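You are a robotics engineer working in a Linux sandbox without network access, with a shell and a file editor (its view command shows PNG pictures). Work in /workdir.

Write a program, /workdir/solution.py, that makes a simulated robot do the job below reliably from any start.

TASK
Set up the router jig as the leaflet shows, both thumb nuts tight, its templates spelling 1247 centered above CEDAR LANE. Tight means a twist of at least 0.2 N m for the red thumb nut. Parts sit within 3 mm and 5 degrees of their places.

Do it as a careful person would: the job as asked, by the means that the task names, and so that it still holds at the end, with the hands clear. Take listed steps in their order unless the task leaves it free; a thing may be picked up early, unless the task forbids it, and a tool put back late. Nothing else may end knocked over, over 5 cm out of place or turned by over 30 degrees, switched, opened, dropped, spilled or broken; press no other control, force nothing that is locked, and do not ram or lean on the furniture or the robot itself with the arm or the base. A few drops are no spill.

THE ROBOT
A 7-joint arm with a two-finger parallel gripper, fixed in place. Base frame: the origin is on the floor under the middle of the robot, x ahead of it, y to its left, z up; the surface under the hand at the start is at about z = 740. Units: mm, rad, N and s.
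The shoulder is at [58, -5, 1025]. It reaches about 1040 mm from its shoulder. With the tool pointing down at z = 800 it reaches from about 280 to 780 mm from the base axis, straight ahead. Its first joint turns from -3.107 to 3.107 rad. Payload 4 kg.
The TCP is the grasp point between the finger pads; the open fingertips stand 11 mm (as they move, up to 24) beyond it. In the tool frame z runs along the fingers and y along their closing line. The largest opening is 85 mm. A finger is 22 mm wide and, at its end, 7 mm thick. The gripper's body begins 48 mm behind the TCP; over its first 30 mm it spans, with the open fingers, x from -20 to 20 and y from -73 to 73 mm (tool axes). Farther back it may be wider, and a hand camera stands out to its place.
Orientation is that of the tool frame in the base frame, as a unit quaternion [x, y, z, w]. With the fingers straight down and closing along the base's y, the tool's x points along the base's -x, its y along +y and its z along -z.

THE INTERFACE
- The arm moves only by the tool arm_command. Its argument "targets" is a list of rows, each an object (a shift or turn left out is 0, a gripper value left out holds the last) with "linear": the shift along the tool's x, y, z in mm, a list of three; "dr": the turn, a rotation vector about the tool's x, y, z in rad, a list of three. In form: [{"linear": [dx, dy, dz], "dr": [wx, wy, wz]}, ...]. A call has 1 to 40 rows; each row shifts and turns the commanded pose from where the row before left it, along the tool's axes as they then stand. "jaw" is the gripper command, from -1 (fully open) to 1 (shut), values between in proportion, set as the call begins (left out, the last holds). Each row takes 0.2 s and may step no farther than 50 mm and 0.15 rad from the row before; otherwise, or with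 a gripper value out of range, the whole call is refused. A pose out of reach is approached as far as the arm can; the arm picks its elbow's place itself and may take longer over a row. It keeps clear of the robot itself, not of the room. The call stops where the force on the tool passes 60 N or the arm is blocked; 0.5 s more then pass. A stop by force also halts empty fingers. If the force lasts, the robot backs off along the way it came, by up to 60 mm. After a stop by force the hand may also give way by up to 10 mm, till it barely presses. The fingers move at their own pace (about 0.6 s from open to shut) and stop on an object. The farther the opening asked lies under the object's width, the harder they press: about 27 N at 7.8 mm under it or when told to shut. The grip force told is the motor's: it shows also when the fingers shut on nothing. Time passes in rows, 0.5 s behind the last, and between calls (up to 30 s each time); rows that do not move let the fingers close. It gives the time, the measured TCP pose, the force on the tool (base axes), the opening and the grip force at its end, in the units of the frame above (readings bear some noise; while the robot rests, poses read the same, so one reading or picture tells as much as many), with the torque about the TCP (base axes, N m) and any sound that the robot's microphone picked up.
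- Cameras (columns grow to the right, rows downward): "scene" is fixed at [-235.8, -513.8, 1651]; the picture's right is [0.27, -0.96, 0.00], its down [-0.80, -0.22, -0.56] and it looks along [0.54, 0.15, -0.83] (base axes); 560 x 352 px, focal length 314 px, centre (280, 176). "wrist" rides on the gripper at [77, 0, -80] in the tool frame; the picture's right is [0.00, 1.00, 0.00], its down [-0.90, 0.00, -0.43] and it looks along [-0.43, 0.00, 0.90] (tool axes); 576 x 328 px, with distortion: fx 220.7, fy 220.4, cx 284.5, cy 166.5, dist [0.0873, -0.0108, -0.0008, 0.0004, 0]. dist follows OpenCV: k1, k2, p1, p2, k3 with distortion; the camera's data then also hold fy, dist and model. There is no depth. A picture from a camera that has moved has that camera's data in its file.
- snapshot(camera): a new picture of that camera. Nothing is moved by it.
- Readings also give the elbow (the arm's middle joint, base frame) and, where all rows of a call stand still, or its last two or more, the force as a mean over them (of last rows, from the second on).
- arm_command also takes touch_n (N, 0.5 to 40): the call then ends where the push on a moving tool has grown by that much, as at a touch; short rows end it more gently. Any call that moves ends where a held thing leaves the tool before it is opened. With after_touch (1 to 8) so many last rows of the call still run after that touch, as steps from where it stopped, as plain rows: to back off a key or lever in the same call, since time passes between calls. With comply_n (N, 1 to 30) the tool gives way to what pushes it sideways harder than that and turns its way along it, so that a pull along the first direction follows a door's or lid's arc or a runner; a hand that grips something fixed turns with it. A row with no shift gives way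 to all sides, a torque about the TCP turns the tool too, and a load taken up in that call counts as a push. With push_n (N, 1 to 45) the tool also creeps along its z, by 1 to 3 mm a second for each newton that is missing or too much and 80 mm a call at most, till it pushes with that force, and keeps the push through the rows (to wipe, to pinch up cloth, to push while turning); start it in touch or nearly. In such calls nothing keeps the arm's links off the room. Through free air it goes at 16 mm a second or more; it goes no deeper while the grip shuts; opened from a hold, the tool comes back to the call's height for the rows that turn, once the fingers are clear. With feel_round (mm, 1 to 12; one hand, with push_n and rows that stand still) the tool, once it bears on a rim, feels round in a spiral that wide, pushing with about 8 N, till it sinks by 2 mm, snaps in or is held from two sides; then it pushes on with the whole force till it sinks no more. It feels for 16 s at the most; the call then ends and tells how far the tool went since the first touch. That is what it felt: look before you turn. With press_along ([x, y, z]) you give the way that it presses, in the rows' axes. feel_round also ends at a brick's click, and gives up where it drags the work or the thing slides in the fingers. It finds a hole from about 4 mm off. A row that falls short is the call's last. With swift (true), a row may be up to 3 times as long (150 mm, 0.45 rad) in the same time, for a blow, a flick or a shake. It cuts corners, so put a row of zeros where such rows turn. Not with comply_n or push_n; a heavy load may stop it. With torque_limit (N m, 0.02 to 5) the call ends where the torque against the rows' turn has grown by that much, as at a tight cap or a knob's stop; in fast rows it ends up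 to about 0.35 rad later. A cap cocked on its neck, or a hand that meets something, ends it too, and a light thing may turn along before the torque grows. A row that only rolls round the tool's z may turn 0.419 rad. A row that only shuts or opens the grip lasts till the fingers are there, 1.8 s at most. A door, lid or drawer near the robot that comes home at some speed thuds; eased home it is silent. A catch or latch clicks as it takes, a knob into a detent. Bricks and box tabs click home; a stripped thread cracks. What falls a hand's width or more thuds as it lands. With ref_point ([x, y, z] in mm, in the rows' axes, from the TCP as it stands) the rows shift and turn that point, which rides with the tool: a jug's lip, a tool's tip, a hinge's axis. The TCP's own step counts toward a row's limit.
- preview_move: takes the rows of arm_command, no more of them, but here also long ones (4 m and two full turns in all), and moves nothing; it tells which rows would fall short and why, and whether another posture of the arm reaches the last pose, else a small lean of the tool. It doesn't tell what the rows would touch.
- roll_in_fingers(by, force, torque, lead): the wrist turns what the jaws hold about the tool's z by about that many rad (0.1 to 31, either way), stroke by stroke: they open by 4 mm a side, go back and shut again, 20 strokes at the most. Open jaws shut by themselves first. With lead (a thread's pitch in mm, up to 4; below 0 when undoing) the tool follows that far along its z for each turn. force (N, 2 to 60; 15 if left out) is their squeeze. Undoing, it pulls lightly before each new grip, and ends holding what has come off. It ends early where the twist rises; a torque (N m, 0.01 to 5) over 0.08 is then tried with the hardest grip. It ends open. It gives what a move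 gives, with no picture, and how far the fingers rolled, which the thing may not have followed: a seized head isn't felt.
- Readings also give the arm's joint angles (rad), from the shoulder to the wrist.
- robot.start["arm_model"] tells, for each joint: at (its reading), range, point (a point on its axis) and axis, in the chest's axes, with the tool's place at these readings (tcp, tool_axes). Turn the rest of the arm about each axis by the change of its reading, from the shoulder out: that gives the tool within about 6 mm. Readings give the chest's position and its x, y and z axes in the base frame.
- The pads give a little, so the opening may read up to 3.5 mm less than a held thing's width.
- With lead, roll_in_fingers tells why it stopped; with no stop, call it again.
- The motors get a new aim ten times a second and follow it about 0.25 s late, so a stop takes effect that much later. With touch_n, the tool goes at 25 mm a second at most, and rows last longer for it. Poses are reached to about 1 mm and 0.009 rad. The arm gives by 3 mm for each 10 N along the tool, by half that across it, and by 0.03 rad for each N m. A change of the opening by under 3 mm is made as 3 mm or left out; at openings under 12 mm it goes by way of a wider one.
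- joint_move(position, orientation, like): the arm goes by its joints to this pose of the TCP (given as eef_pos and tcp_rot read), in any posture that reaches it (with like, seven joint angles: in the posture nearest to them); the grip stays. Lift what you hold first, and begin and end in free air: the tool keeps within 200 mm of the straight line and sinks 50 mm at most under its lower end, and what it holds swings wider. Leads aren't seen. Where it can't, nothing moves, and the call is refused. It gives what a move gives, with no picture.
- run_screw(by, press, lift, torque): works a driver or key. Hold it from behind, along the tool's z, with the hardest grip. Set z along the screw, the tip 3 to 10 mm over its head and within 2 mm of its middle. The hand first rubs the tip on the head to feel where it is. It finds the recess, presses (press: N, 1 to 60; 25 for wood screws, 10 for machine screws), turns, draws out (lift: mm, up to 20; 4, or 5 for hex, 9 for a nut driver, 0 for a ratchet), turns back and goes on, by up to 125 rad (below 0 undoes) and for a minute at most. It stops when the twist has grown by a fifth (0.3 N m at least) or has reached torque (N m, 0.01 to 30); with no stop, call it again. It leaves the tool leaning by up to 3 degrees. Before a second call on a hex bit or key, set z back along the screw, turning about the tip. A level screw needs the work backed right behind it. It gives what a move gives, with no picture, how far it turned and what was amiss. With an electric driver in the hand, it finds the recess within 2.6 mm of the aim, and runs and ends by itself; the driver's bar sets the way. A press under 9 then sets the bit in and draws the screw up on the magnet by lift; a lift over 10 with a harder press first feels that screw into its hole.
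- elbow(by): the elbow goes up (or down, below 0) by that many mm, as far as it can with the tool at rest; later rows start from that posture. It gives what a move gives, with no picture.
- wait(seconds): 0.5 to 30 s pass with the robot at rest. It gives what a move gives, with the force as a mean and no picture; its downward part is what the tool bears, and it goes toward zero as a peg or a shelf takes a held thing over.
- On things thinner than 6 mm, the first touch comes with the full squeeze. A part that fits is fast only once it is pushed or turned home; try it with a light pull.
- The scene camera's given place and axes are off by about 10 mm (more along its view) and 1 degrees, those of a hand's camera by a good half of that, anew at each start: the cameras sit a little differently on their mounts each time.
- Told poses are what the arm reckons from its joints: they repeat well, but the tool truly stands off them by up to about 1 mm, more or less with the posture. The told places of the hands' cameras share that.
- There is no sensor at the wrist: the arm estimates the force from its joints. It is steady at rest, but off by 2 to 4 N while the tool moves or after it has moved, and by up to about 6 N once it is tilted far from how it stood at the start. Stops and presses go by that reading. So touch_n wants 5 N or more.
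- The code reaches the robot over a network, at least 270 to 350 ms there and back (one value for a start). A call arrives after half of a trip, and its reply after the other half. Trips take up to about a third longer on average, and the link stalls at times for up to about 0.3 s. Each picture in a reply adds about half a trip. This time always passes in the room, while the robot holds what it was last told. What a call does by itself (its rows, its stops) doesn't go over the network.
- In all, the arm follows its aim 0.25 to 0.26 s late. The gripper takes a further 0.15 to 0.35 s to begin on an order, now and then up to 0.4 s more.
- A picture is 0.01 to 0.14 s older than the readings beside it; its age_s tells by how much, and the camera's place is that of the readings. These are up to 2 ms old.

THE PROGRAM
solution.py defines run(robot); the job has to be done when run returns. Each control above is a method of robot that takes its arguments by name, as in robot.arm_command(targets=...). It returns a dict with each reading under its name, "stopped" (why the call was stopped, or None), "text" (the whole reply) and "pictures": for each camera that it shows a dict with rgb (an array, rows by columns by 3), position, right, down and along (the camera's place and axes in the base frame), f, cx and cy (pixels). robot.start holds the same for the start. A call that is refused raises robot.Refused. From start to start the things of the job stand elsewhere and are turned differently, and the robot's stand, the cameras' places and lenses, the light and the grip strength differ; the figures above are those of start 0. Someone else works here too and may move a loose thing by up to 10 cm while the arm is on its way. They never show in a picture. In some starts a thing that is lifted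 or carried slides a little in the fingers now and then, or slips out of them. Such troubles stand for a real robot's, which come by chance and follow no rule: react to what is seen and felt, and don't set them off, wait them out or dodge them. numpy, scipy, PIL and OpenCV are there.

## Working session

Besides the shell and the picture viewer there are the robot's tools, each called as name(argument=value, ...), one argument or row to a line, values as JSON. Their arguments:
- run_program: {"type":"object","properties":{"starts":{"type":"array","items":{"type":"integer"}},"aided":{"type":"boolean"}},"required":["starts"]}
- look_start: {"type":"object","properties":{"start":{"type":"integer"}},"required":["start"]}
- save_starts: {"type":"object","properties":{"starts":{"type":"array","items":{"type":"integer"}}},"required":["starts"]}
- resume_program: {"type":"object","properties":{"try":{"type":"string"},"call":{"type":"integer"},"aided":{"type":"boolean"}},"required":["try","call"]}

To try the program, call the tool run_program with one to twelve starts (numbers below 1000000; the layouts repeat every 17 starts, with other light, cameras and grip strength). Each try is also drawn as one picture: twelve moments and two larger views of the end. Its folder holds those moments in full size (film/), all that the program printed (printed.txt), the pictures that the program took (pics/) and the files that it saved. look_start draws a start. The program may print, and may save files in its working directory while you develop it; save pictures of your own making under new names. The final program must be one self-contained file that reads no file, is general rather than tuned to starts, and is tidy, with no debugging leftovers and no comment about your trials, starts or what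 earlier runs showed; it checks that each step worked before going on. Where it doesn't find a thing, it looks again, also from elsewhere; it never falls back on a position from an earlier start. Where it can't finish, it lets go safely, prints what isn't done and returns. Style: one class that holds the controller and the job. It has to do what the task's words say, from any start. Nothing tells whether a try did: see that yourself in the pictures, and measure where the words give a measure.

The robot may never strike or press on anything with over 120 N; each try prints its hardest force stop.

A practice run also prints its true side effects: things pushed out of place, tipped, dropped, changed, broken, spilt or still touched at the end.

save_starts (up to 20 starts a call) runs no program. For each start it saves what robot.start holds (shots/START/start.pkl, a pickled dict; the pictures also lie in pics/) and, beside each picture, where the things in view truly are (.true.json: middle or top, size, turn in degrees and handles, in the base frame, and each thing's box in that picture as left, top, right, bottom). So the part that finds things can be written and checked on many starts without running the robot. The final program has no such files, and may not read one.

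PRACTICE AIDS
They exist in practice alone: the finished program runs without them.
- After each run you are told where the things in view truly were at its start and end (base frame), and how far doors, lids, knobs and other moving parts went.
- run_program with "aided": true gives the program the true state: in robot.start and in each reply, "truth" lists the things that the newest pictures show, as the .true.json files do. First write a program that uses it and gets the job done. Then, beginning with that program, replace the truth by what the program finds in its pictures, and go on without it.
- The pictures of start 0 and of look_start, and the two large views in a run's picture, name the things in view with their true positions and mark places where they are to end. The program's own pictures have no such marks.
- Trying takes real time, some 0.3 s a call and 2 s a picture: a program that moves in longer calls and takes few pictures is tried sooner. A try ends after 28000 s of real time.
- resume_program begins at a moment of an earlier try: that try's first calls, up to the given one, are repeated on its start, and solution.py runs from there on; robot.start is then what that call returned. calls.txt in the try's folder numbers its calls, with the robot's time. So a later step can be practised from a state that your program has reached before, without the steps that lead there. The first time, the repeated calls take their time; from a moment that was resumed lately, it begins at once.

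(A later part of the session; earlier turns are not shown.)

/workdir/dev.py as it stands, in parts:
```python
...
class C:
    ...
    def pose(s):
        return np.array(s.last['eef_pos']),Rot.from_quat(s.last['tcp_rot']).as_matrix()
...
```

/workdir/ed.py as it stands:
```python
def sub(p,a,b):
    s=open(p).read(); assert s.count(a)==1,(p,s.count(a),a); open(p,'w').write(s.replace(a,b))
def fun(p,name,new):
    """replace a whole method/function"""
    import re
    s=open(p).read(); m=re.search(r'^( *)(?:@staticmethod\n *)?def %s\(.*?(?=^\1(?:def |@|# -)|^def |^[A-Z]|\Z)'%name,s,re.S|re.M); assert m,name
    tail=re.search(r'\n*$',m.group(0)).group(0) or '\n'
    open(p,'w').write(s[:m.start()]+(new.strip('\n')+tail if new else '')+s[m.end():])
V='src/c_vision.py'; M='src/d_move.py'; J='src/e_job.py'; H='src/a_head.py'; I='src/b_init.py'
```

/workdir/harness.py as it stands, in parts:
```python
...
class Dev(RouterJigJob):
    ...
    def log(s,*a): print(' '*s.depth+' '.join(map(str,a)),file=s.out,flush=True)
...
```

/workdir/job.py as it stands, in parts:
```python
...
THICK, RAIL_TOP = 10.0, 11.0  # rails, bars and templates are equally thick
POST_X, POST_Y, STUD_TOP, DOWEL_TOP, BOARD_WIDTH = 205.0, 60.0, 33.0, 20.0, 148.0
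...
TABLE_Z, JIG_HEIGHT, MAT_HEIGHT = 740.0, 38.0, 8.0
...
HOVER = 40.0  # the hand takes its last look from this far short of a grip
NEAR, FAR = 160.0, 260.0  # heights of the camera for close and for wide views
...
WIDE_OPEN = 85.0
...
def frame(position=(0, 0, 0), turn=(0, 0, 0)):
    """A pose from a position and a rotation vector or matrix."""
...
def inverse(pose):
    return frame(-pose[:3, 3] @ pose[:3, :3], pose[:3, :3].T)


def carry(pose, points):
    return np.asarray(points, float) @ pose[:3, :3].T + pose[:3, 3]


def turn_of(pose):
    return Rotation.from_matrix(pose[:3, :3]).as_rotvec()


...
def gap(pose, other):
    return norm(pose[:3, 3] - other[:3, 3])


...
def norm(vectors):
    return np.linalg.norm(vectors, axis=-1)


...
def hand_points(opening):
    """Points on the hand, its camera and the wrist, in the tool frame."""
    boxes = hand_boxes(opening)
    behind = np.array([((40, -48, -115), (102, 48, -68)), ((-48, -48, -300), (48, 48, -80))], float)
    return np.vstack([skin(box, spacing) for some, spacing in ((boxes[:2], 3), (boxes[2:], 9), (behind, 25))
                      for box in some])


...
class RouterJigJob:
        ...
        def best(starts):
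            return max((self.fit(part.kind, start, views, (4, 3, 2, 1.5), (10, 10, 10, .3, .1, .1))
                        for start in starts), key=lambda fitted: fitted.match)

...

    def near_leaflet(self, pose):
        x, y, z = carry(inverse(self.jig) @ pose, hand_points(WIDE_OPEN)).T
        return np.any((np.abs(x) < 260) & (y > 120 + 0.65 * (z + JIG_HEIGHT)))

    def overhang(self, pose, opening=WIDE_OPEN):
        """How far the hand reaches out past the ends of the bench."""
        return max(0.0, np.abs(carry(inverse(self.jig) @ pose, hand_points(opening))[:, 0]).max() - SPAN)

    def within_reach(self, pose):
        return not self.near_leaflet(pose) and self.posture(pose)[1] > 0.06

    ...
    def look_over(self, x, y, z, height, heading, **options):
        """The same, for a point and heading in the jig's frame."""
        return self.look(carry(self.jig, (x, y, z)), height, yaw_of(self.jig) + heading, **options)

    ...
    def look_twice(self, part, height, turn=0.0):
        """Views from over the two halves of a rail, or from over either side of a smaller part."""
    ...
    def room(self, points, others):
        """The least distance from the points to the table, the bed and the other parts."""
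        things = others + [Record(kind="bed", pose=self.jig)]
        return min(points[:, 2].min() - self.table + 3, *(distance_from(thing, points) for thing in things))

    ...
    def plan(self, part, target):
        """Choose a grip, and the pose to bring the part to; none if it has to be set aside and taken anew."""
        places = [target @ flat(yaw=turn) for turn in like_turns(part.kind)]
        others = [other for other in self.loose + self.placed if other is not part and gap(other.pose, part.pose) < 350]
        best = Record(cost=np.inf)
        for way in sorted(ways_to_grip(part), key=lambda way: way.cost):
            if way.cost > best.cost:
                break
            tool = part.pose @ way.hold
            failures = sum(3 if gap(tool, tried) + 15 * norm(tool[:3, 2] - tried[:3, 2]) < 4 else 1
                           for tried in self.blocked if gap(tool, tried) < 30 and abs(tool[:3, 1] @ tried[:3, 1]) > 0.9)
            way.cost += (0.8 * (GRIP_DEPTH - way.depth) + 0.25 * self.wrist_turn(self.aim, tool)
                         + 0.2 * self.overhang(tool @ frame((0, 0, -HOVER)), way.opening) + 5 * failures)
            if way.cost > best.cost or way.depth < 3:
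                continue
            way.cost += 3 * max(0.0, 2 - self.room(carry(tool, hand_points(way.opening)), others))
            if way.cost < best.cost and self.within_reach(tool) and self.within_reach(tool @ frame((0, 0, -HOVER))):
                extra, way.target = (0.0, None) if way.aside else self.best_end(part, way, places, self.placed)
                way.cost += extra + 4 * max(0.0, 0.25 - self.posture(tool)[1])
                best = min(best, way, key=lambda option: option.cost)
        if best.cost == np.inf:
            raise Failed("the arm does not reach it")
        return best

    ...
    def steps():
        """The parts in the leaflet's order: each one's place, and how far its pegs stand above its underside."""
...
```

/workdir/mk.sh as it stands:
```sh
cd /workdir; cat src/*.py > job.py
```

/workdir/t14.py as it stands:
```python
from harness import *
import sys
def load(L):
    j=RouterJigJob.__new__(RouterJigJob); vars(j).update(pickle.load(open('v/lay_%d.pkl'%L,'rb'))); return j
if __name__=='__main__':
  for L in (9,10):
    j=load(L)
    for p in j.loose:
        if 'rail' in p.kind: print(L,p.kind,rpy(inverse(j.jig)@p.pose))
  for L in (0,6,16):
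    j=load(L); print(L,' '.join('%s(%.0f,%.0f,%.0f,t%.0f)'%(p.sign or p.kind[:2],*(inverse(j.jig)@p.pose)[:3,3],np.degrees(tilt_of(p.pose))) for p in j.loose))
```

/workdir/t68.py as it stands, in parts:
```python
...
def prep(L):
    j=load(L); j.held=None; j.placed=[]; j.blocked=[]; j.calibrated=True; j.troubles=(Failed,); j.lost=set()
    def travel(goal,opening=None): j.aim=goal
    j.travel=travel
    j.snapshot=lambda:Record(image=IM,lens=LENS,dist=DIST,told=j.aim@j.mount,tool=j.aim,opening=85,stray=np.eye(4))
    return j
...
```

```bash
cd /workdir; sed -n '100,$p' src/e_job.py; cat src/z_run.py
```

```text
    def approach(self, part, way):
        """Bring the open fingers round a part, after a last look at it."""
        self.travel(part.pose @ way.hold @ frame((0, 0, -HOVER)), way.opening)
        view = self.snapshot()
        fitted = self.fit(part.kind, part.pose, [view], (6, 4, 3, 2, 1.5), (5, 5, .03, .0003, .0003, .1))
        if self.shows(part, fitted, view):
            part.pose = part.pose if on_edge(part.pose) else fitted.pose
        elif part is not self.doubted:
            self.doubted = part
            raise Failed("it is not seen under the hand")
        grasp = part.pose @ way.hold
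        met = self.follow(between(self.aim, grasp @ frame((0, 0, -THICK - PIN_HEIGHT)), 15), touch_n=2 * TOUCH)
        rest = between(self.aim, nudged(self.aim, grasp[:3, 3] - self.tool()[:3, 3]), 3)
        if met or self.follow(rest, touch_n=TOUCH):
            short, tips = gap(self.tool(), grasp), carry(self.tool(), hand_points(way.opening))[:, 2].min()
            if short > 3 and max(tips - MAT_HEIGHT, part.pose[2, 3] - THICK) < self.table + 1.5:
                way.depth, way.aside, way.target = THICK - MAT_HEIGHT, True, None  # a finger is on the mat beside it
                return
            self.follow(between(self.aim, self.aim @ frame((0, 0, -2))))
            if short > min(3.0, way.depth - 2):
                raise Failed("the fingers met something")

    def pick(self, part, way):
        """Grip the part round which the fingers stand, and lift it a little."""
        self.set_opening(0)
        if not -4 < self.state["width"] - way.width < (7 if way.aside else 2.5):
            self.set_opening(way.opening)
            raise Failed("the fingers did not close on it")
        grip = between_pads(inverse(self.tool()) @ part.pose, part.kind)
        self.held = Record(kind=part.kind, sign=part.sign, grip=grip, way=way)
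        self.loose = [other for other in self.loose if other is not part]
        if not way.aside:
            self.vacated.append(flat(*part.pose[:3, 3], yaw_of(part.pose)))
        self.move(between(self.aim, nudged(self.aim, (0, 0, 15)), 5))

    def in_hand(self):
        """The held part, where it is now."""
        return Record(kind=self.held.kind, sign=self.held.sign, pose=self.tool() @ self.held.grip)

    def holding(self):
        return self.state["width"] > self.held.way.width - 4

    def check_grip(self):
        """See how the held part lies in the fingers; it can pivot and slide in them, but not upward."""
        if not self.holding():
            raise Failed("it slipped out of the fingers")
        held, view = self.held, self.snapshot()
        for sag in (2, .01):
            spread = (1, .5, sag / 3, .0003, .05, .0003) if held.kind == "thumb nut" else (3, .5, sag, .0003, .05, .005)
            fitted = self.fit(held.kind, view.tool @ held.grip, [view], (8, 5, 3, 2, 1.5), spread)
            if fitted.pose[2, 3] < (view.tool @ held.grip)[2, 3] + 0.3:
                break
        if not fitted.sure:
            raise Failed("it is not seen in the fingers")
        held.grip = between_pads(inverse(view.tool) @ fitted.pose, held.kind, 0.5)

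    def release(self):
        """Open the fingers and lift them off the part; gives the part."""
        part, width, self.held = self.in_hand(), self.held.way.width, None
        self.loose.append(part)
        self.set_opening(width + 7)
        self.move(between(self.aim, nudged(self.aim @ frame((0, 0, -20)), (0, 0, 20)), 10))
        return part

    def lower(self, depth):
        """Go down that far, or till something is touched."""
        self.follow(between(self.aim, nudged(self.aim, (0, 0, -depth)), 2.5), touch_n=TOUCH)

    def set_aside(self):
        """Lay the held part down where a part has lain before and there is room, or else between the bed's posts."""
        held, others = self.held, self.loose + self.placed
        lanes = [(self.jig @ flat(0, y, THICK), 4) for y in (-42, -30)]
        for spot, margin in [(spot, 14) for spot in self.vacated] + lanes:
            margins = skin(BOXES[held.kind][0] + ((-margin, -margin, 5), (margin, margin, 0)), 4)
            places = [spot @ flat(yaw=turn) for turn in (like_turns(held.kind) if held.kind in RAILS else ANY_TURN)]
            places = [place for place in places if self.room(carry(place, margins), others) > 0
                      and (held.kind != "back" or self.can_turn_over(place, self.loose))]
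            way = Record(hold=inverse(held.grip), width=held.way.width)
            place = self.best_end(self.in_hand(), way, places, others)[1]
            if place is not None:
                self.travel(place @ flat(z=20) @ inverse(uprighted(held.grip, held.kind)))
                self.lower(place[2, 3] + 20 - THICK - self.table)
                return self.release()
        raise Failed("there is no room to put it down")

    def can_turn_over(self, pose, others):
        tools = [pose @ leaning(height, lean) for height, lean in product((10, 45), STROKE)]
        return all(self.within_reach(tool) and self.room(carry(tool, hand_points(64)), others + self.placed) > 2
                   for tool in tools)

    def turn_over(self, part):
        """Turn a template face up where it lies, in two strokes by way of its long edge."""
        self.locate(part)
        others = [other for other in self.loose if other is not part]
        spot = max((part.pose, part.pose @ HALF_TURN), key=lambda pose: self.can_turn_over(pose, others))
        breadth, length = SHAPES[part.kind].size
        way = Record(width=length, opening=length + 8, depth=GRIP_DEPTH, aside=True)
        for height in (THICK / 2, breadth / 2):
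            self.travel(spot @ leaning(height + 30, STROKE[0]), way.opening)
            self.lower(30)
            self.pick(part, way)
            self.move(between(self.aim, spot @ leaning(40, STROKE[1])))
            self.lower(31)
            part = self.release()
        self.look_around(part)

    def draw_in(self):
        """Shift a part on which the fingers have little hold to a freer place close by, nearer the robot."""
        part, others = self.in_hand(), self.loose + self.placed
        top = carry(part.pose, skin(BOXES[part.kind][0] * (1, 1, 0), 6)) - (0, 0, 15)

        def merit(shift):
            room = min(self.room(top + share * shift, others) for share in (0.5, 1))
            reached = self.within_reach(nudged(self.aim, shift))
            return min(room, 6) + 0.1 * shift @ self.inward(part.pose) + 50 * reached

        self.move(between(self.aim, nudged(self.aim, max(ring((0, 0), 40, 12)[0], key=merit)), 5))
        self.lower(self.in_hand().pose[2, 3] - THICK - self.table)
        self.release()

    def recover(self):
        """Put down what is still in the fingers, or see where it fell."""
        if not self.holding():
            part, self.held = self.in_hand(), None
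            self.look_around(part)
        elif self.held.way.depth < FIRM_DEPTH:
            self.draw_in()
        elif self.held.kind == "back":
            self.turn_over(self.set_aside())
        else:
            self.set_aside()

    # ---------------------------------------------------------------------------- fitting the parts

    def line_up(self, target, entry):
        """Hold the part just over the pegs that it is to go on, whose tops are entry above its underside."""
        over = target @ flat(z=entry + 5)
        self.travel(over @ inverse(self.held.grip))
        self.check_grip()
        self.settle(over @ inverse(self.held.grip), np.abs(SHAPES[self.held.kind].holes).max(), 0.35)

    def feel_round(self, width):
        """Press down lightly and feel about for a way in."""
        self.call("arm_command", targets=[{}] * 10, push_n=10, feel_round=width,
                  press_along=(-self.tool()[2, :3]).tolist())
        self.aim, self.jig_in_doubt = self.tool(), True

    def insert(self, target, entry, slack):
        """Lower the held part onto its pegs, feeling for them where it catches."""
        def left():
            return self.in_hand().pose[2, 3] - target[2, 3]

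        self.line_up(target, entry)
        sunk, widths = np.inf, [2, 2, 3, 4]
        while widths:
            before = left()
            self.lower(before + 0.5) if sunk > 2 else self.feel_round(widths.pop(0))
            if left() > slack or not self.holding():
                self.check_grip()
            if left() < slack:
                return self.release()
            sunk = before - left()
        self.move(between(self.aim, target @ flat(z=entry + 20) @ inverse(self.held.grip), 3))
        self.check_grip()
        raise Failed("it does not go onto its pegs")

    def sits(self, part, step, slack):
        """Whether a part is seen to lie the right way round with its holes on their pegs, and not too high."""
        holes = np.array([(*hole, 0) for hole in SHAPES[part.kind].holes])
        on_seat = inverse(self.jig @ step.place) @ part.pose
        offsets = [carry(on_seat @ flat(yaw=turn), holes) - holes for turn in like_turns(part.kind)]
        return part.pose[2, 2] > 0.9 and any(norm(offset[:, :2]).max() < step.play and -5 < offset[:, 2].min()
                                             and offset[:, 2].max() < slack + 1 for offset in offsets)

    def bring(self, step, slack):
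        """Get a part onto its pegs, and look to see that it is; what goes wrong on the way is done over."""
        trouble = None
        for _ in range(20):
            try:
                if self.held:
                    self.recover()
                if self.jig_in_doubt:
                    self.check_jig()
                if trouble:
                    self.check_place(step)
                part = self.find(step)
                if part is None:
                    trouble = "it is nowhere to be seen"
                    break
                self.locate(part)
                if part.kind == step.kind and self.sits(part, step, slack):
                    return part
                way = self.plan(part, self.jig @ step.place)
                self.blocked.append(part.pose @ way.hold)  # till it has worked
                self.approach(part, way)
                self.pick(part, way)
                self.blocked.pop()
                if way.target is not None:
                    self.insert(way.target, step.entry, slack)
            except self.troubles as reason:
                trouble = reason
                print(f"The {step.name} takes another try, as {reason}.")
        raise Failed(trouble or "it does not sit on its pegs")

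    def turn_nut(self, nut):
        """Run a nut down its stud and give it a last twist with the hardest grip; gives whether it resisted."""
        width = 2 * NUT_RADIUS
        height = self.jig[2, 3] + RAIL_TOP + THICK + 4 + fingertip(width)
        grasp = flat(*nut.pose[:2, 3], height, self.bearing(nut.pose)[0]) @ FINGERS_DOWN
        self.travel(grasp, width + 12)
        self.jig_in_doubt = True
        for _ in range(4):
            self.settle(grasp, NUT_RADIUS, 0.5)
            stopped = self.call("roll_in_fingers", by=15, lead=THREAD_PITCH, torque=TIGHT)
            self.aim = self.tool()
            grasp = frame(grasp[:3, 3], self.aim[:3, :3])
            if stopped:
                break
        self.set_opening(0)
        resisted = self.follow([self.aim @ flat(yaw=turn) for turn in np.arange(1, 13) * 0.04], torque_limit=0.25)
        self.set_opening(width + 12)
        self.move(between(self.aim, nudged(self.aim, (0, 0, 40)), 10))
        return any("torque" in reason or "N m" in reason for reason in (stopped, resisted) if reason)

    def screw_on(self, step):
        """Set a nut on its stud and turn it till it is tight and seen to be down on its bar."""
        tight = False
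        for _ in range(5):
            nut = self.bring(step, THREAD_LENGTH + SLACK)
            if tight and self.sits(nut, step, SLACK):
                return nut
            with suppress(*self.troubles):
                tight = self.turn_nut(nut)
        raise Failed("it does not get tight")

    def install(self, step):
        step.part = self.screw_on(step) if step.kind == "thumb nut" else self.bring(step, SLACK)
        self.loose = [other for other in self.loose if other is not step.part]
        self.placed.append(step.part)
        self.blocked = []

    # -------------------------------------------------------------------------------------- the job

    @staticmethod
    def steps():
        """The parts in the leaflet's order: each one's place, and how far its pegs stand above its underside."""
        def step(kind, x, y, z, peg_top, yaw=0.0, sign=None):
            return Record(kind=kind, sign=sign, name=f"{kind} {sign or ''}".strip(), place=flat(x, y, z, yaw),
                          entry=peg_top - z + SHAPES[kind].thick, play=6 if kind == "thumb nut" else 2, part=None)

        return ([step("wide rail", 0, 0, RAIL_TOP, STUD_TOP)]
                + [step("narrow rail", 0, y, RAIL_TOP, DOWEL_TOP) for y in (POST_Y, -POST_Y)]
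                + [step("clamp bar", x, 0, RAIL_TOP + THICK, STUD_TOP, np.pi / 2) for x in (-POST_X, POST_X)]
                + [step("thumb nut", x, 0, RAIL_TOP + THICK + NUT_HEIGHT, STUD_TOP) for x in (-POST_X, POST_X)]
                + [step("digit" if sign.isdigit() else "letter", x, row * (POST_Y + PIN_Y) / 2, RAIL_TOP + THICK,
                        RAIL_TOP + THICK, sign=sign)
                   for word, row, first in WORDS for sign, x in zip(word, COLUMNS[first:])])

    def check_all(self, steps):
        """Look over the templates once more; one that does not sit is done again."""
        views = [self.look_over(x, 0, RAIL_TOP, NEAR + 30, np.pi / 2) for x in (-140, -50, 50, 140)]
        for step in steps:
            if step.sign:
                nearest = sorted(views, key=lambda view: gap(self.eye(view), step.part.pose))[:2]
                fitted = self.measure(step.kind, step.part.pose, nearest)
                if not (fitted.sure and self.sits(Record(kind=step.kind, pose=fitted.pose), step, SLACK)):
                    self.placed = [other for other in self.placed if other is not step.part]
                    self.loose.append(step.part)
                    step.part = None
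                    self.install(step)

    def stand_clear(self):
        """Put down whatever is held, and lift the hand away."""
        if self.held and self.holding():
            with suppress(*self.troubles):
                self.set_aside()
        if self.held and self.holding():
            with suppress(*self.troubles):
                self.lower(self.aim[2, 3] - self.table)
                self.release()
        self.follow(between(self.aim, nudged(self.aim, (0, 0, max(0.0, self.table + 220 - self.aim[2, 3])))))

    def get_bearings(self):
        """Survey the bench, if need be again from other heights."""
        for rise in (0, 30):
            with suppress(*self.troubles):
                return self.survey(rise)
        return self.survey(-15)

    def work(self):
        steps = []
        try:
            self.get_bearings()
            steps = self.steps()
            for step in steps:
                self.install(step)
            self.check_all(steps)
        except self.troubles as trouble:
            left = ", ".join(step.name for step in steps if step.part is None)
            print(f"Stopped, as {trouble}. Not done: {left or ('the last check' if steps else 'the whole job')}.")
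        else:
            print("The jig is set up: 1247 above CEDAR LANE, both nuts tight.")
        self.stand_clear()


def run(robot):
    RouterJigJob(robot).work()
```

```bash
cd /workdir; cat t77.py; ls runs | tail -30; ls runs/051_start459; head -8 runs/051_start459/calls.txt | cut -c1-250; ls runs/051_start459/pics | head
```

```text
from t68 import *
import time
def lim(j,Y):
    def near(pose):
        x, y, z = carry(inverse(j.jig) @ pose, hand_points(WIDE_OPEN)).T
        return np.any((np.abs(x) < 260) & (y > 120 + 0.65 * (z + JIG_HEIGHT))) or np.any((y>Y)&(z>200))
    j.near_leaflet=near
for L in range(17):
    j=prep(L); bars=sorted([p for p in j.loose if p.kind=='clamp bar'],key=lambda p:(inverse(j.jig)@p.pose)[0,3]); out=[]
    j.loose=[p for p in j.loose if p.kind not in RAILS]; j.placed=[Record(kind=k,sign=None,pose=j.jig@flat(0,y,11)) for k,y in (('wide rail',0),('narrow rail',60),('narrow rail',-60))]
    for p,x in zip(bars,(-205,205)):
        r=[]
        for Y in (999,225):
            lim(j,Y); j.aim=j.look_twice(p,NEAR)[-1].tool; t=time.time()
            w=j.plan(p,j.jig@flat(x,0,21,np.pi/2)); T=inverse(j.jig)@p.pose@w.hold@frame((0,0,-HOVER)); P=carry(T,hand_points(85))
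            r.append('c%.1f d%.1f%s s%.0f y%.0f'%(w.cost,w.depth,'A' if w.target is None else '',carry(w.hold,(0,0,24))[0],P[P[:,2]>200,1].max()))
        out.append(r[0] if r[0]==r[1] else r[0]+' => '+r[1])
    print(L,' | '.join(out),'%.1fs'%(time.time()-t))
050_start455
050_start456
050_start457
051_start455
051_start458
051_start459
051_start460
051_start461
051_start462
051_start463
051_start464
051_start465
051_start466
051_start467
051_start468
053_start460
054_start458
055_start460
056_start458
057_start458
058_start215
058_start216
058_start217
058_start218
058_start219
058_start220
058_start221
058_start222
058_start223
058_start224
calls.txt
film
film.png
pics
printed.txt
solution.py
1 0.2 s snapshot
2 5.6 s joint_move
3 5.9 s snapshot
4 12.5 s joint_move
5 12.8 s snapshot
6 14.8 s arm_command
7 15.1 s snapshot
8 17.0 s arm_command
000_scene.json
000_scene.png
000_wrist.json
000_wrist.png
001_scene.json
001_scene.png
004_wrist.json
004_wrist.png
007_wrist.json
007_wrist.png
```

```bash
cd /workdir; cat t68.py t70.py; python - <<'E'
from ed import *
fun(M,'near_leaflet','''
    def near_leaflet(self, pose):
        """Whether the hand comes near the leaflet, or high up near the wall behind it, where things may hang."""
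        x, y, z = carry(inverse(self.jig) @ pose, hand_points(WIDE_OPEN)).T
        return np.any((np.abs(x) < 260) & (y > 120 + 0.65 * (z + JIG_HEIGHT)) | (y > 225) & (z > 200))
''')
sub(J,'''            tool = part.pose @ way.hold
            failures''','''            tool = part.pose @ way.hold
            hover = tool @ frame((0, 0, -HOVER))
            failures''')
sub(J,'''0.2 * self.overhang(tool @ frame((0, 0, -HOVER)), way.opening)''','''0.2 * self.overhang(hover, way.opening)''')
sub(J,'''            if way.cost > best.cost or way.depth < 3:
                continue
''','''            if way.cost > best.cost or way.depth < 3 or self.room(carry(hover, hand_points(way.opening)), self.placed) < 0:
                continue
''')
sub(J,'''self.within_reach(tool @ frame((0, 0, -HOVER))):''','''self.within_reach(hover):''')
E
sh mk.sh; awk 'length>120{print FILENAME": "FNR": "length}' job.py
```

```text
from t14 import *
import collections
LENS=(220.7,220.4,284.5,166.5); DIST=[0.0873,-0.0108,-0.0008,0.0004,0]; IM=np.zeros((328,576,3),np.float32)
def prep(L):
    j=load(L); j.held=None; j.placed=[]; j.blocked=[]; j.calibrated=True; j.troubles=(Failed,); j.lost=set()
    def travel(goal,opening=None): j.aim=goal
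    j.travel=travel
    j.snapshot=lambda:Record(image=IM,lens=LENS,dist=DIST,told=j.aim@j.mount,tool=j.aim,opening=85,stray=np.eye(4))
    return j
def whole(j,v,p):
    h=holes_of(p); e=j.eye(v)[:3,3]; pts=np.vstack([h+d for d in ((7,7,0),(-7,7,0),(7,-7,0),(-7,-7,0))])
    return j.in_sight(v,pts).all() and norm(h-e).max()<1.7*(e[2]-h[0,2])
def moves(j,rng,n):
    for p in j.loose:
        if p.kind in RAILS or p.sign in('M','5'): continue
        for _ in range(n*(3 if p.kind=='clamp bar' else 1)):
            a=rng.uniform(0,7); d=rng.uniform(60,100); q=Record(kind=p.kind,sign=p.sign,pose=flat(p.pose[0,3]+d*np.cos(a),p.pose[1,3]+d*np.sin(a),p.pose[2,3],yaw_of(p.pose)))
            c=carry(inverse(j.jig),corners_of(q)); x,y=np.abs(c[:,0]),c[:,1]
            if x.min()>240 and x.max()<600 and y.min()>-280: yield p,q
if __name__=='__main__':
  T=collections.Counter(); bad=[]
  for L in range(17):
    j=prep(L); rng=np.random.default_rng(L); S=[]
    for x,y,z,h,hd in [(x, y + shift, -20, height, heading) for shift, height, heading in ((0, FAR, np.pi / 2), (-40, 200, 0)) for y in (-150,30,-280) for x in np.linspace(-480, 480, 9)]:
        with suppress(Failed): S.append(j.look_over(x,y,z,h,hd))
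    for p,q in moves(j,rng,2):
        k=p.kind[:2].replace('di','le'); T[k,'n']+=1
        try: a=any(whole(j,v,q) for v in j.look_twice(p,FAR))
        except Failed: a=False
        b=a or any(whole(j,v,q) for v in S)
        try: c=any(whole(j,v,q) for v in j.look_twice(q,NEAR))
        except Failed: c=False
        T[k,'around']+=not a; T[k,'search']+=not b; T[k,'locate']+=not c
        if not(b and c): bad.append('L%d %s (%.0f,%.0f) r%.0f %d%d'%(L,k,*(inverse(j.jig)@q.pose)[:2,3],norm(q.pose[:2,3]),b,c))
  for k in('cl','th','le'): print(k,{m:T[k,m] for m in('n','around','search','locate')})
  print(len(bad),'; '.join(bad[:30]))
from t68 import *
import json,glob,sys,show
from PIL import Image
def pic(f):
    d=json.load(open(f[:-3]+'json')); d['rgb']=np.array(Image.open(f).convert('RGB')); return d
def replay(run,start):
    """job calibrated from a final-file run's own survey pictures"""
    j=prep(start%17); D='runs/%s_start%d/pics/'%(run,start); F=sorted(glob.glob(D+'*wrist.png'))
    num=lambda f:int(f.split('/')[-1].split('_')[0]); F.sort(key=num)
    w=pic(F[0]); j.balance=np.ones(3,np.float32)
    j.set_balance(j.view_of(pic(D+'001_scene.png'))); j.set_balance(j.view_of(pic(F[1]),85))
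    V={num(f):j.view_of(pic(f),85) for f in F}
    import os; c='v/m%s_%d.pkl'%(run,start)
    if os.path.exists(c): j.mount_error,j.table,j.jig=pickle.load(open(c,'rb'))
    else:
        N=sorted(V); j.mount_error=np.eye(4); j.calibrated=False; j.table=TABLE_Z
        marks=j.calibrate([V[n] for n in N[2:14]])
        best=None
        for k in (14,15):
            g=j.find_bed(V[N[k]])[1]; r=j.fit('bed',g,[V[N[k]]],(12,8,5,3,2),LEVEL); f=j.fit('bed',r.pose,[V[n] for n in N[k+1:k+5]],spread=LEVEL)
            if best is None or f.score>best.score: best=f
        j.jig=best.pose
        pickle.dump((j.mount_error,j.table,j.jig),open(c,'wb'))
    return j,V
def lab(V,ns,cols=3):
    ims=[]
    for n in ns:
        im=np.ascontiguousarray((255*(V[n].image[:,:,::-1]/255)**0.7).astype(np.uint8)); cv2.putText(im,str(n),(5,22),0,0.7,(0,255,255),2); ims.append(im)
    show.sheet(ims,cols,'v/a.png')
if __name__=='__main__':
    j,V=replay(sys.argv[1],int(sys.argv[2])); print(rpy(j.jig),j.table)
    for n,v in V.items():
        if int(sys.argv[3])<=n<=int(sys.argv[4]): print(n,(inverse(j.jig)@j.eye(v))[:3,3].round().astype(int).tolist(),end='; ')
job.py: 1297: 123
```

```bash
cd /workdir; python - <<'E'
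from ed import *
sub(J,''' or way.depth < 3 or self.room(carry(hover, hand_points(way.opening)), self.placed) < 0:''',''' or way.depth < 3:''')
sub(J,'''            if way.cost < best.cost and self.within_reach(tool) and self.within_reach(hover):
''','''            if (way.cost < best.cost and self.room(carry(hover, hand_points(way.opening)), self.placed) > 0
                    and self.within_reach(tool) and self.within_reach(hover)):
''')
E
sh mk.sh; awk 'length>120{print FILENAME": "FNR": "length}' job.py; head -20 t14.py
cat > t78.py <<'E'
from t68 import *
import time
def old(j):
    def near(pose):
        x, y, z = carry(inverse(j.jig) @ pose, hand_points(WIDE_OPEN)).T
        return np.any((np.abs(x) < 260) & (y > 120 + 0.65 * (z + JIG_HEIGHT)))
    return near
def walk(L,new):
    j=prep(L); log=[]
    if not new: j.near_leaflet=old(j)
    def travel(goal,opening=None): j.aim=goal; log.append(goal.copy())
    j.travel=travel
    j.look_over(0,0,0,FAR+40,np.pi/2)
    for side in (-1,1):
        out,x,z=np.pi*(side<0),side*365,-20
        for far,y in ((190,-150),(340,-80),(470,-20)): j.look_over(side*far,y,z,FAR,out)
        j.look_over(x,-65,z,230,np.pi/2-side*.6,lean=.6,back=-40); j.look_over(x,-65,z,NEAR,np.pi/2,lean=-.1,back=50); j.look_over(side*335,-65,z,190,out+np.pi)
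    for x,h in ((POST_X,np.pi),(-POST_X,np.pi),(-POST_X,0),(POST_X,0)): j.look_over(x,0,0,NEAR,h)
    names=['survey']*len(log)
    for s in j.steps():
        c=[p for p in j.loose if (p.sign or p.kind)==(s.sign or s.kind)]
        if not c: names+= []; continue
        p=min(c,key=lambda p:gap(p.pose,j.jig@s.place))
        j.look_twice(p,NEAR); w=j.plan(p,j.jig@s.place); j.travel(p.pose@w.hold)
        j.loose=[q for q in j.loose if q is not p]; q=Record(kind=p.kind,sign=p.sign,pose=j.jig@s.place if w.target is None else w.target); j.travel(q.pose@w.hold)
        j.look_twice(q,NEAR); j.placed.append(q); names+=[s.name]*(len(log)-len(names))
    for x in (-140,-50,50,140): j.look_over(x,0,RAIL_TOP,NEAR+30,np.pi/2)
    names+=['check']*4
    return j,names,log
import sys
from multiprocessing import Pool
def one(L):
    j,n,a=walk(L,False); j,m,b=walk(L,True)
    my=max(P[P[:,2]>200,1].max() for P in [carry(inverse(j.jig)@g,hand_points(85)) for g in a])
    return '%d n%d maxy %.0f '%(L,len(a),my)+'; '.join('%s %.0fmm %.2f'%(k,gap(x,y),norm(turn_of(x@inverse(y)))) for k,x,y in zip(n,a,b) if np.abs(x-y).max()>1e-3)
with Pool(4) as p:
    for r in p.map(one,range(17)): print(r)
E
nproc; time python t78.py
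```

```text
from harness import *
import sys
def load(L):
    j=RouterJigJob.__new__(RouterJigJob); vars(j).update(pickle.load(open('v/lay_%d.pkl'%L,'rb'))); return j
if __name__=='__main__':
  for L in (9,10):
    j=load(L)
    for p in j.loose:
        if 'rail' in p.kind: print(L,p.kind,rpy(inverse(j.jig)@p.pose))
  for L in (0,6,16):
    j=load(L); print(L,' '.join('%s(%.0f,%.0f,%.0f,t%.0f)'%(p.sign or p.kind[:2],*(inverse(j.jig)@p.pose)[:3,3],np.degrees(tilt_of(p.pose))) for p in j.loose))
2multiprocessing.pool.RemoteTraceback: 
"""
Traceback (most recent call last):
  File "/workdir/t78.py", line 34, in one
    my=max(P[P[:,2]>200,1].max() for P in [carry(inverse(j.jig)@g,hand_points(85)) for g in a])
  File "/workdir/t78.py", line 34, in <genexpr>
    my=max(P[P[:,2]>200,1].max() for P in [carry(inverse(j.jig)@g,hand_points(85)) for g in a])
           ~~~~~~~~~~~~~~~~~~~^^
ValueError: zero-size array to reduction operation maximum which has no identity
"""

The above exception was the direct cause of the following exception:

Traceback (most recent call last):
  File "/workdir/t78.py", line 37, in <module>
    for r in p.map(one,range(17)): print(r)
             ~~~~~^^^^^^^^^^^^^^^
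ValueError: zero-size array to reduction operation maximum which has no identity

real	1m25.274s
user	2m37.657s
sys	0m0.170s
```

```bash
cd /workdir; sed -i 's/P\[P\[:,2\]>200,1\].max()/P[P[:,2]>200,1].max(initial=-999)/' t78.py; sed -i 's/Pool(4)/Pool(2)/' t78.py; time python t78.py
```

```text
0 n135 maxy 206 
1 n141 maxy 195 
2 n141 maxy 150 
3 n141 maxy 216 
4 n141 maxy 214 
5 n141 maxy 215 
6 n135 maxy 131 
7 n141 maxy 156 
8 n141 maxy 211 
9 n141 maxy 206 
10 n141 maxy 180 
11 n141 maxy 246 clamp bar 7mm 0.25; clamp bar 7mm 0.25
12 n141 maxy 153 
13 n141 maxy 224 
14 n141 maxy 159 
15 n141 maxy 211 
16 n141 maxy 154 
real	1m43.735s
user	2m42.260s
sys	0m0.107s
```

```bash
cd /workdir; sh mk.sh; cp job.py solution.py; cp job.py job_v9.py; rm -rf src_v9; cp -r src src_v9; python -c "import solution; print('ok')"; python -m pyflakes solution.py 2>&1 | head; wc -l solution.py; grep -n -i -E "debug|start [0-9]|trial|earlier|open\(|pickle|imwrite|truth" solution.py; cat src/c_vision.py | head -330
```

```text
ok
python3.13: No module named pyflakes
1665 solution.py
    # ------------------------------------------------------------------------------------ pictures

    def view_of(self, picture, opening=None):
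        """A picture with its lens and pose; one from the hand also knows the tool's pose and opening."""
        told = frame(picture["position"], squared_up([picture[k] for k in ("right", "down", "along")]))
        lens = (picture["f"], picture.get("fy", picture["f"]), picture["cx"], picture["cy"])
        image = cv2.GaussianBlur(np.minimum(np.asarray(picture["rgb"], np.float32) * self.balance, 255), (0, 0), 0.5)
        tool = None if opening is None else told @ inverse(self.mount)
        return Record(image=image, lens=lens, dist=picture.get("dist", np.zeros(5)), told=told, tool=tool,
                      opening=opening, stray=np.eye(4))

    def set_balance(self, view):
        """Take the commonest colour in a view, that of the bench, as grey from now on."""
        pixels = cv2.blur(view.image, (5, 5))[::4, ::4].reshape(-1, 3)
        hues = np.log(pixels[(pixels.min(1) > 20) & (pixels.max(1) < 245)])
        hues -= hues.mean(1, keepdims=True)
        cast = np.zeros(3)
        for scale in np.geomspace(0.2, 0.04, 12):
            cast = np.average(hues, 0, np.exp(-0.5 * (norm(hues - cast) / scale) ** 2))
        balance = self.balance * np.exp(-cast)
        balance = np.float32(balance / balance.min())
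        view.image, self.balance = np.minimum(view.image * balance / self.balance, 255), balance
        return view

    def eye(self, view):
        return view.told if view.tool is None else view.told @ self.mount_error @ view.stray

    def project(self, view, points, eye=None):
        local = carry(inverse(self.eye(view) if eye is None else eye), points)
        x, y = np.moveaxis(np.clip(local[..., :2] / np.maximum(local[..., 2:], 1e-3), -1.6, 1.6), -1, 0)
        k1, k2, p1, p2, k3 = view.dist
        fx, fy, cx, cy = view.lens
        r = x * x + y * y
        gain = 1 + r * (k1 + r * (k2 + r * k3))
        return np.stack([fx * (x * gain + 2 * p1 * x * y + p2 * (r + 2 * x * x)) + cx,
                         fy * (y * gain + p1 * (r + 2 * y * y) + 2 * p2 * x * y) + cy], -1)

    def in_sight(self, view, points):
        """Which points lie in the picture and are not hidden by the hand."""
        pixels = self.project(view, points)
        seen = np.all((pixels > 2) & (pixels < np.array(view.image.shape[1::-1]) - 3), -1)
        if view.tool is not None:
            eye = (self.mount @ self.mount_error)[:3, 3]
            rays = (carry(inverse(view.tool), points) - eye + 1e-9).astype(np.float32)
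            slack = 0.0 if self.calibrated else 8.0
            for low, high in hand_boxes(view.opening):
                a, b = (low - slack - eye) / rays, (high + slack - eye) / rays
                enter, leave = np.minimum(a, b).max(-1), np.maximum(a, b).min(-1)
                seen &= (enter > leave) | (enter > 1) | (leave < 0)
        return seen

    @staticmethod
    def sample(view, pixels):
        where = pixels.astype(np.float32).reshape(-1, pixels.shape[-2], 2)
        colours = cv2.remap(view.image, where, None, cv2.INTER_CUBIC, borderMode=cv2.BORDER_REPLICATE)
        return np.maximum(colours, 0).reshape(*pixels.shape[:-1], 3)

    def colours(self, view, points):
        """The colours that the view shows at a grid of points, and which of them are in sight."""
        return self.sample(view, self.project(view, points)), self.in_sight(view, points)

    # ------------------------------------------------------------------------------- fitting edges

    def match_edges(self, kind, pose, view, reach):
        """Find a thing's edges within reach pixels of where the pose puts them.

        Gives each edge's offset in pixels, how far to trust it, and how a small twist of the thing or of
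        the camera would move it.
        """
        def pixel(local):
            return self.project(view, carry(pose, local))

        form, to_eye = SHAPES[kind], inverse(self.eye(view)) @ pose
        edges = edges_in_view(kind, inverse(to_eye)[:3, 3], pose)
        for margin in (-1.5, 1.5):
            edges = edges[self.in_sight(view, carry(pose, edges[:, :3] + margin * edges[:, 3:6]))]
        if not len(edges):
            return np.zeros((0, 15))
        points, normals, sort = edges[:, :3], edges[:, 3:6], edges[:, 6]
        centres = pixel(points)
        slopes = np.stack([pixel(points + 0.01 * axis) - centres for axis in np.eye(3)], -1) / 0.01
        along = np.einsum("nij,nj->ni", slopes, np.cross((0, 0, 1.0), normals))
        along /= np.maximum(norm(along), 1e-9)[:, None]
        across = along[:, ::-1] * (1, -1)
        across *= np.sign(np.einsum("ni,nij,nj->n", across, slopes, normals))[:, None]
        gains = np.einsum("ni,nij->nj", across, slopes)

        # Where the wall below a rim shows, the top stands out by being brighter; a sliver of wall blurs the edge.
        wall = np.where((sort == RIM) & (points[:, 2] == 0), -gains[:, 2] * form.thick, 0)
        peg_tint = form.tint if on_edge(pose) and kind in RAILS else np.array(form.peg_tint)
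        tint = np.select([(sort == PEG)[:, None, None], ((sort == HOLE) | (wall > 3))[:, None, None]],
                         [peg_tint, form.wall_tint], form.tint)
        steps = np.arange(-reach - 1, reach + 1.01, 0.25)
        line = centres[:, None] + across[:, None] * steps[:, None]
        width = np.where(sort == RIM, 1.2, 0.4)[:, None, None] * along[:, None]
        profile = sum(self.sample(view, line + k * width) for k in (-1, 0, 1)) / 3
        fall = np.einsum("nsc,nkc->nsk", profile[:, :-4] - profile[:, 4:], tint).max(-1)
        steps = steps[2:-2]
        peaks = (fall[:, 1:-1] >= fall[:, :-2]) & (fall[:, 1:-1] > fall[:, 2:])
        merit = np.where(peaks, fall[:, 1:-1], 0) * np.exp(-0.5 * (steps[1:-1] / reach) ** 2)
        best, each = merit.argmax(1) + 1, np.arange(len(points))
        before, top, after = (fall[each, best + k] for k in (-1, 0, 1))
        offset = steps[best] + 0.125 * (before - after) / np.minimum(before - 2 * top + after, -1e-6)
        strength = np.where(merit.max(1) > 1.0, top, 0.0)
        trust = strength ** 2 / (strength ** 2 + 36) * np.select([sort == HOLE, wall > 3, wall > 0.4], [20, 2, .2], 5)
        seen_gains = gains @ to_eye[:3, :3].T
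        return np.c_[np.where(strength > 0, offset, 9.0), trust, sort, gains, np.cross(points, gains),
                     -seen_gains, -np.cross(carry(to_eye, points), seen_gains)]

    def fit(self, kind, pose, views, reaches=(5, 3, 2, 1.5), spread=(20, 20, 5, .3, .3, .5)):
        """Fit a thing to its edges in the views; spread is how far each of its six freedoms may be off.

        Each sort of edge may also seem swollen or shrunk. Gives the pose, the share of each sort of edge
        that agrees with it, as a score the share of the outline in the worst view, and the last linear system.
        """
        if standing(kind, pose):
            side = upper_side(kind, pose)
            fitted = self.fit("standing bar", pose @ side, views, reaches, spread)
            fitted.pose = fitted.pose @ inverse(side)
            return fitted
        start, stiffness = pose, 1 / np.square([*spread, .3, .3, .3])
        for reach in reaches:
            matches = [self.match_edges(kind, pose, view, reach) for view in views]
            found = np.vstack(matches)
            if len(found) < 12:
                return Record(pose=pose, shares=np.zeros(3), score=0.0, sure=False, match=0.0)
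            offset, trust, sorts = found[:, 0], found[:, 1], found[:, 2:3] == (RIM, HOLE, PEG)
            slopes = np.c_[found[:, 3:9], sorts]
            gone = inverse(start) @ pose
            gone, step = np.r_[gone[:3, 3], turn_of(gone), 0, 0, 0], np.zeros(9)
            for scale in np.geomspace(reach, max(0.35, reach / 6), 6):
                weight = trust / (1 + ((offset - slopes @ step) / scale) ** 2) ** 2
                system = (slopes.T * weight) @ slopes + np.diag(stiffness)
                step = np.linalg.solve(system, (slopes.T * weight) @ offset - stiffness * gone)
            pose = pose @ frame(step[:3], step[3:6])
        rest = offset - slopes @ step
        agree, outline = np.abs(rest) < 0.7, sorts[:, RIM if SHAPES[kind].faces else PEG]
        sources = np.repeat(np.arange(len(views)), [len(match) for match in matches])
        outlines = [outline & (sources == k) for k in range(len(views))]
        scores = [agree[some].mean() for some in outlines if some.sum() > 9]
        shares, score = agree @ sorts.astype(float) / np.maximum(sorts.sum(0), 1), min(scores, default=0.0)
        return Record(pose=pose, shares=shares, score=score, sure=score > 0.45 or shares[HOLE] > 0.75,
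                      match=np.mean(np.exp(-2 * rest ** 2)), rest=rest, weight=weight, slopes=slopes,
                      camera_slopes=found[:, 9:], system=system, sources=sources)

    def fit_nut(self, middle, views):
        """Fit a nut that stands, leans or lies on its rim."""
        lies = [(0, 0), *product((np.pi / 4, np.pi / 2), np.arange(8) * np.pi / 4)]
        fits = [self.fit("thumb nut", flat(*middle, yaw) @ frame(turn=(0, tilt, 0)) @ flat(z=THICK / 2), views,
                         (10, 6, 4, 3, 2, 1.5), (20, 20, 10, .2, .2, .01)) for tilt, yaw in lies]
        return max(fits, key=lambda fitted: fitted.match + 0.05 * fitted.pose[2, 2])

    def on_its_head(self, pose, views):
        """Whether a nut that seems to stand shows a collar, which is lit otherwise than the shoulder round it."""
        rings = carry(pose, [ring((0, 0), radius, 24)[0] for radius in (5.7, 10.3)])
        light = np.log([self.colours(view, rings)[0].sum(-1) + 10 for view in views])
        return pose[2, 2] > 0.85 and np.abs(light[:, 0] - light[:, 1]).mean() > 0.2

    def measure(self, kind, pose, views):
        """Fit a part that lies by itself; it is taken to lie level unless a slope fits clearly better."""
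        reaches, even, margin = (8, 6, 4, 3, 2, 1.5), flat(*pose[:3, 3], yaw_of(pose)), 0.05
        if kind == "thumb nut":
            rough = self.fit_nut(carry(pose, (0, 0, -THICK / 2)), views)
            margin += 0.15 * (pose[2, 3] > self.jig[2, 3] + STUD_TOP)  # a stud in its hole is misleading
        else:
            starts = [(pose, .2)] + [(even @ roll, .0003) for roll in ROLLS]
            rough = max((self.fit(kind, start, views, reaches, (20, 20, 10, free, .2, .3)) for start, free in starts),
                        key=lambda fitted: fitted.match - 0.15 * standing(kind, fitted.pose))
        pose, level = levelled(kind, rough.pose)
        sloped = self.fit(kind, pose, views, (2, 1.5), (5, 5, 5, *np.where(level[::-1], .0003, .1), .1))
        even = self.fit(kind, even, views, reaches, (20, 20, 10, .0003, .0003, .3))
        fitted = sloped if sloped.match > even.match + margin else even
        if kind == "thumb nut" and self.on_its_head(fitted.pose, views):
            fitted.pose = fitted.pose @ frame((0, 0, -NUT_HEIGHT), (np.pi, 0, 0))
        return fitted

    def recount(self, kind, fitted, views):
        """Put a rail's fit right if its holes show that one of its pins has been taken for another."""
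        for count in (-1, 1, -2, 2) if kind in RAILS and fitted.shares[HOLE] < 0.7 else ():
            shifted = self.fit(kind, fitted.pose @ flat(count * PIN_PITCH), views, spread=(20, 2, 2, .1, .1, .1))
            if shifted.shares[HOLE] > max(0.7, fitted.shares[HOLE] + 0.25) and shifted.match > fitted.match - 0.02:
                return self.measure(kind, shifted.pose, views)
        return fitted

    # ------------------------------------------------------------------------------- finding parts

    def plan_view(self, view, height, pixel=1.0):
        """The level plane at that height as the view shows it: its points, colours and what is in sight."""
        eye = self.eye(view)
        above = eye[2, 3] - height
        middle = eye[:2, 3] + eye[:2, 2] * 0.5 * above
        span = np.arange(-1.25 * above, 1.25 * above, pixel)
        points = grid(middle[0] + span, middle[1] + span, height)
        seen = self.in_sight(view, points[::3, ::3]).astype(np.uint8)
        seen = cv2.erode(np.kron(seen, np.ones((3, 3), np.uint8))[:len(span), :len(span)], np.ones((5, 5)))
        return Record(points=points, image=self.sample(view, self.project(view, points)), seen=seen > 0)

    @staticmethod
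    def find_holes(kind, plan, least):
        """Round dark spots that may be holes in such a part."""
        smooth, radius = cv2.GaussianBlur(plan.image, (0, 0), 0.8), SHAPES[kind].bore
        light = lightness(kind, smooth) + 6
        shifts = np.round(ring((0, 0), radius + 1.7, 8)[0][:, :2]).astype(int)
        around = np.sort([np.roll(light, shift, (0, 1)) for shift in shifts], 0)[1]
        depth = np.where(plan.seen, 1 - cv2.GaussianBlur(light, (0, 0), radius / 2.5) / around, 0)
        rows, columns = np.nonzero((depth > least) & (depth == cv2.dilate(depth, np.ones((7, 7)))))
        colours = np.median([smooth[(rows + r) % len(light), (columns + c) % len(light)] for r, c in shifts], 0)
        return plan.points[rows, columns][has_colour(kind, colours.reshape(-1, 3))]

    @staticmethod
    def hole_pairs(spots, kind, slack):
        """The level poses that put a part's two end holes on two of the spots."""
        first, last = np.array(SHAPES[kind].holes, float)[[0, -1]]
        gaps = norm(spots[:, None] - spots[None])
        own = np.arctan2(*(last - first)[::-1])
        return [flat(*(spots[i] + spots[j]) / 2, np.arctan2(*(spots[j] - spots[i])[1::-1]) - own)
                for i, j in np.argwhere(np.triu(np.abs(gaps - norm(last - first)) < slack))]

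    def colour_share(self, kind, pose, views):
        """How much of a line along a part's top has the part's colour in the views."""
        reach = SHAPES[kind].size[0] / 2 - 3
        line = carry(pose, grid(np.linspace(-reach, reach, 40), [16.0 * (kind in TEMPLATES)]))
        right = np.concatenate([has_colour(kind, colours[seen]) for colours, seen in
                                (self.colours(view, line) for view in views)])
        return right.sum() / max(len(right), 1)

    def signs_of(self, kind):
        if kind == "back":
            return [sign for sign in GLYPHS if sign in self.lost]
        return [sign for sign in GLYPHS if sign.isdigit() == (kind == "digit")]

    def read_glyph(self, kind, pose, view):
        """The sign on a template: how well it matches, the sign, and the template's upright pose."""
        colours, seen = self.colours(view, carry(pose, FACE_POINTS * (-1 if kind == "back" else 1, 1, 1)))
        if seen.mean() < 0.7:
            return 0.0, None, pose
        light = lightness(kind, colours)
        face = (light / (cv2.blur(cv2.dilate(light, np.ones((13, 13))), (13, 13)) + 1))[seen]
        face = (face - face.mean()) / (face.std() + 1e-6)
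        readings = [(float(np.mean(face * (model[seen] - model[seen].mean())) / model[seen].std()), sign, pose @ turn)
                    for sign in self.signs_of(kind)
                    for model, turn in ((FACES[sign], np.eye(4)), (FACES[sign][::-1, ::-1], HALF_TURN))]
        return max(readings, key=lambda reading: reading[0])

    def find_templates(self, view, plan):
        found = []
        for kind in filter(self.signs_of, TEMPLATES):
            guesses = [self.read_glyph(kind, pose, view)
                       for pose in self.hole_pairs(self.find_holes(kind, plan, 0.15), kind, 8)]
            for (match, _, guess), tilt in product(sorted(guesses, key=lambda guess: -guess[0]), (0, .35, -.35)):
                if match > 0.3 + abs(tilt) / 2 and all(norm(guess[:2, 3] - other.pose[:2, 3]) > 25 for other in found):
                    fitted = self.fit(kind, guess @ frame(turn=(0, tilt, 0)), [view], (4, 4, 3, 2, 1.5),
                                      (20, 20, 12, .3, .3, .5))
                    match, sign, pose = self.read_glyph(kind, fitted.pose, view)
                    if match > 0.75 and fitted.score > 0.4:
                        found.append(Record(kind=kind, sign=sign, pose=pose, score=match, view=view))
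        return found

    def find_strips(self, kinds, views, plans):
        """The rails or clamp bars in the views, found by their end holes and tried by their edges."""
        form, spots = SHAPES[kinds[0]], []
        for view, plan in zip(views, plans):
            spots += [Record(place=place, view=view, off=norm(place - self.eye(view)[:3, 3]))
                      for place in self.find_holes(kinds[0], plan, 0.3)]
        spots = [spot for spot in spots if not any(other.off < spot.off and other.view is not spot.view
                                                   and norm(other.place - spot.place) < 6 for other in spots)]
        found, reach = [], form.holes[-1][0]
        for guess in self.hole_pairs(np.reshape([spot.place for spot in spots], (-1, 3)), kinds[0], reach / 6):
            ends = [min(spots, key=lambda spot: norm(spot.place - end)).view
                    for end in carry(guess, [(-reach, 0, 0), (reach, 0, 0)])]
            ends = ends[:1] if ends[0] is ends[1] else ends
            if self.colour_share(kinds[0], guess, ends) < 0.8:
                continue
            for kind in kinds:
                fitted = self.fit(kind, guess, ends, (5, 4, 3, 2, 1.5), (20, 20, 20, .1, .15, .5))
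                if kind == "clamp bar" and fitted.shares[HOLE] > 0.6:
                    fitted = self.measure(kind, fitted.pose, ends)
                least = (.5, .65, .4) if kind in RAILS else (.7, .85, 0)
                if np.all(np.r_[fitted.score, fitted.shares[HOLE:]] >= least):
                    found.append(Record(kind=kind, sign=None, pose=fitted.pose, score=fitted.shares.sum()))
        return found

    def end_contrasts(self, pose, view):
        """How much each end of a bar differs in colour from what lies past it; 0 for an end out of sight."""
        lengths = np.outer((-1, 1), np.r_[66:74:2, 90:98:2]).ravel()
        colours, seen = self.colours(view, carry(pose, grid(lengths, [0], -THICK / 2)))
        within, past = np.median(np.log(colours + 10).reshape(2, 2, 4, 3), 2).swapaxes(0, 1)
        return np.abs(within - past).max(-1) * seen.reshape(2, 8).all(1)

    def dark_patches(self, view):
        """The poses of clamp bars that would fill the dark, grey patches on the bench, whole or cut off."""
        plan, poses = self.plan_view(view, self.table + THICK), []
        grey, light = has_colour("clamp bar", plan.image) & plan.seen, plan.image.max(-1)
        for share in (0.45, 0.65, 0.8) if grey.any() else ():
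            dark = np.uint8(grey & (light < share * np.percentile(light[grey], 80)))
            dark = cv2.morphologyEx(dark, cv2.MORPH_OPEN, np.ones((5, 5)))
            for outline in cv2.findContours(dark, cv2.RETR_LIST, cv2.CHAIN_APPROX_SIMPLE)[0]:
                middle, size, angle = cv2.minAreaRect(outline)
                if 80 < max(size) < 185 and 7 < min(size) < 38 and cv2.contourArea(outline) > 0.7 * np.prod(size):
                    patch = flat(*plan.points[0, 0] + (*middle, 0), np.radians(angle + 90 * (size[0] < size[1])))
                    poses += [patch @ flat(end * (SHAPES["clamp bar"].size[0] - max(size)) / 2) for end in (-1, 1)]
        return poses

    def find_dark_bar(self, views):
        """The best find of a bar that stands on its edge, or whose holes are faint on the bare bench; as a list."""
        fits = [(self.measure("clamp bar", patch @ lie, [view]), view)
                for view in views for patch in self.dark_patches(view) for lie in (np.eye(4), ON_ITS_EDGE)]
        for fitted, view in sorted(fits, key=lambda find: -find[0].shares.sum()):
            bar = Record(kind="clamp bar", sign=None, pose=fitted.pose)
            x, y, z = carry(inverse(self.jig), bar.pose[:3, 3])
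            if standing(bar.kind, bar.pose):
                likely = 8 < z + JIG_HEIGHT < 65 and self.end_contrasts(bar.pose, view).min() > 0.4
            else:  # by jig and rack, shadows mislead
                likely = 5 < z + JIG_HEIGHT < 24 and (abs(x) > 260 or y > 110) and fitted.shares[HOLE] > 0.55
            if likely and fitted.score > 0.9 and not any(self.alike(bar, other) for other in self.loose + self.placed):
                return [bar]
        return []

    def pin_rows(self, view, near):
        """The likeliest rows of pins in a view that lie about as the pose does; their spacing tells their height."""
        plan, way, eye = self.plan_view(view, self.jig[2, 3]), near[:2, 0], self.eye(view)[:3, 3]
        smooth = cv2.GaussianBlur(plan.image, (0, 0), 1.0)
        before, after = (smooth - np.roll(smooth, np.round(side * way[::-1]).astype(int), (0, 1)) for side in (-6, 6))
        speck = np.sqrt(np.maximum(before * after, 0).sum(-1)) * plan.seen
        spots = np.argwhere((speck > 6) & (speck == cv2.dilate(speck, np.ones((9, 9)))))[:, ::-1]
        steps = (spots[None] - spots[:, None]) / 4
        i, k = np.nonzero((np.abs(norm(steps) / PIN_PITCH - 1) < 0.17) & (steps @ way > 0.93 * norm(steps)))
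        counts = np.add.outer(np.arange(-5, 1), np.arange(19) / 2)[..., None]
        rows = (spots[i, None, None] + counts * steps[i, k, None, None]).reshape(-1, 19, 2)
        x, y = np.clip(rows + 0.5, 0, len(speck) - 1).astype(int).T
```

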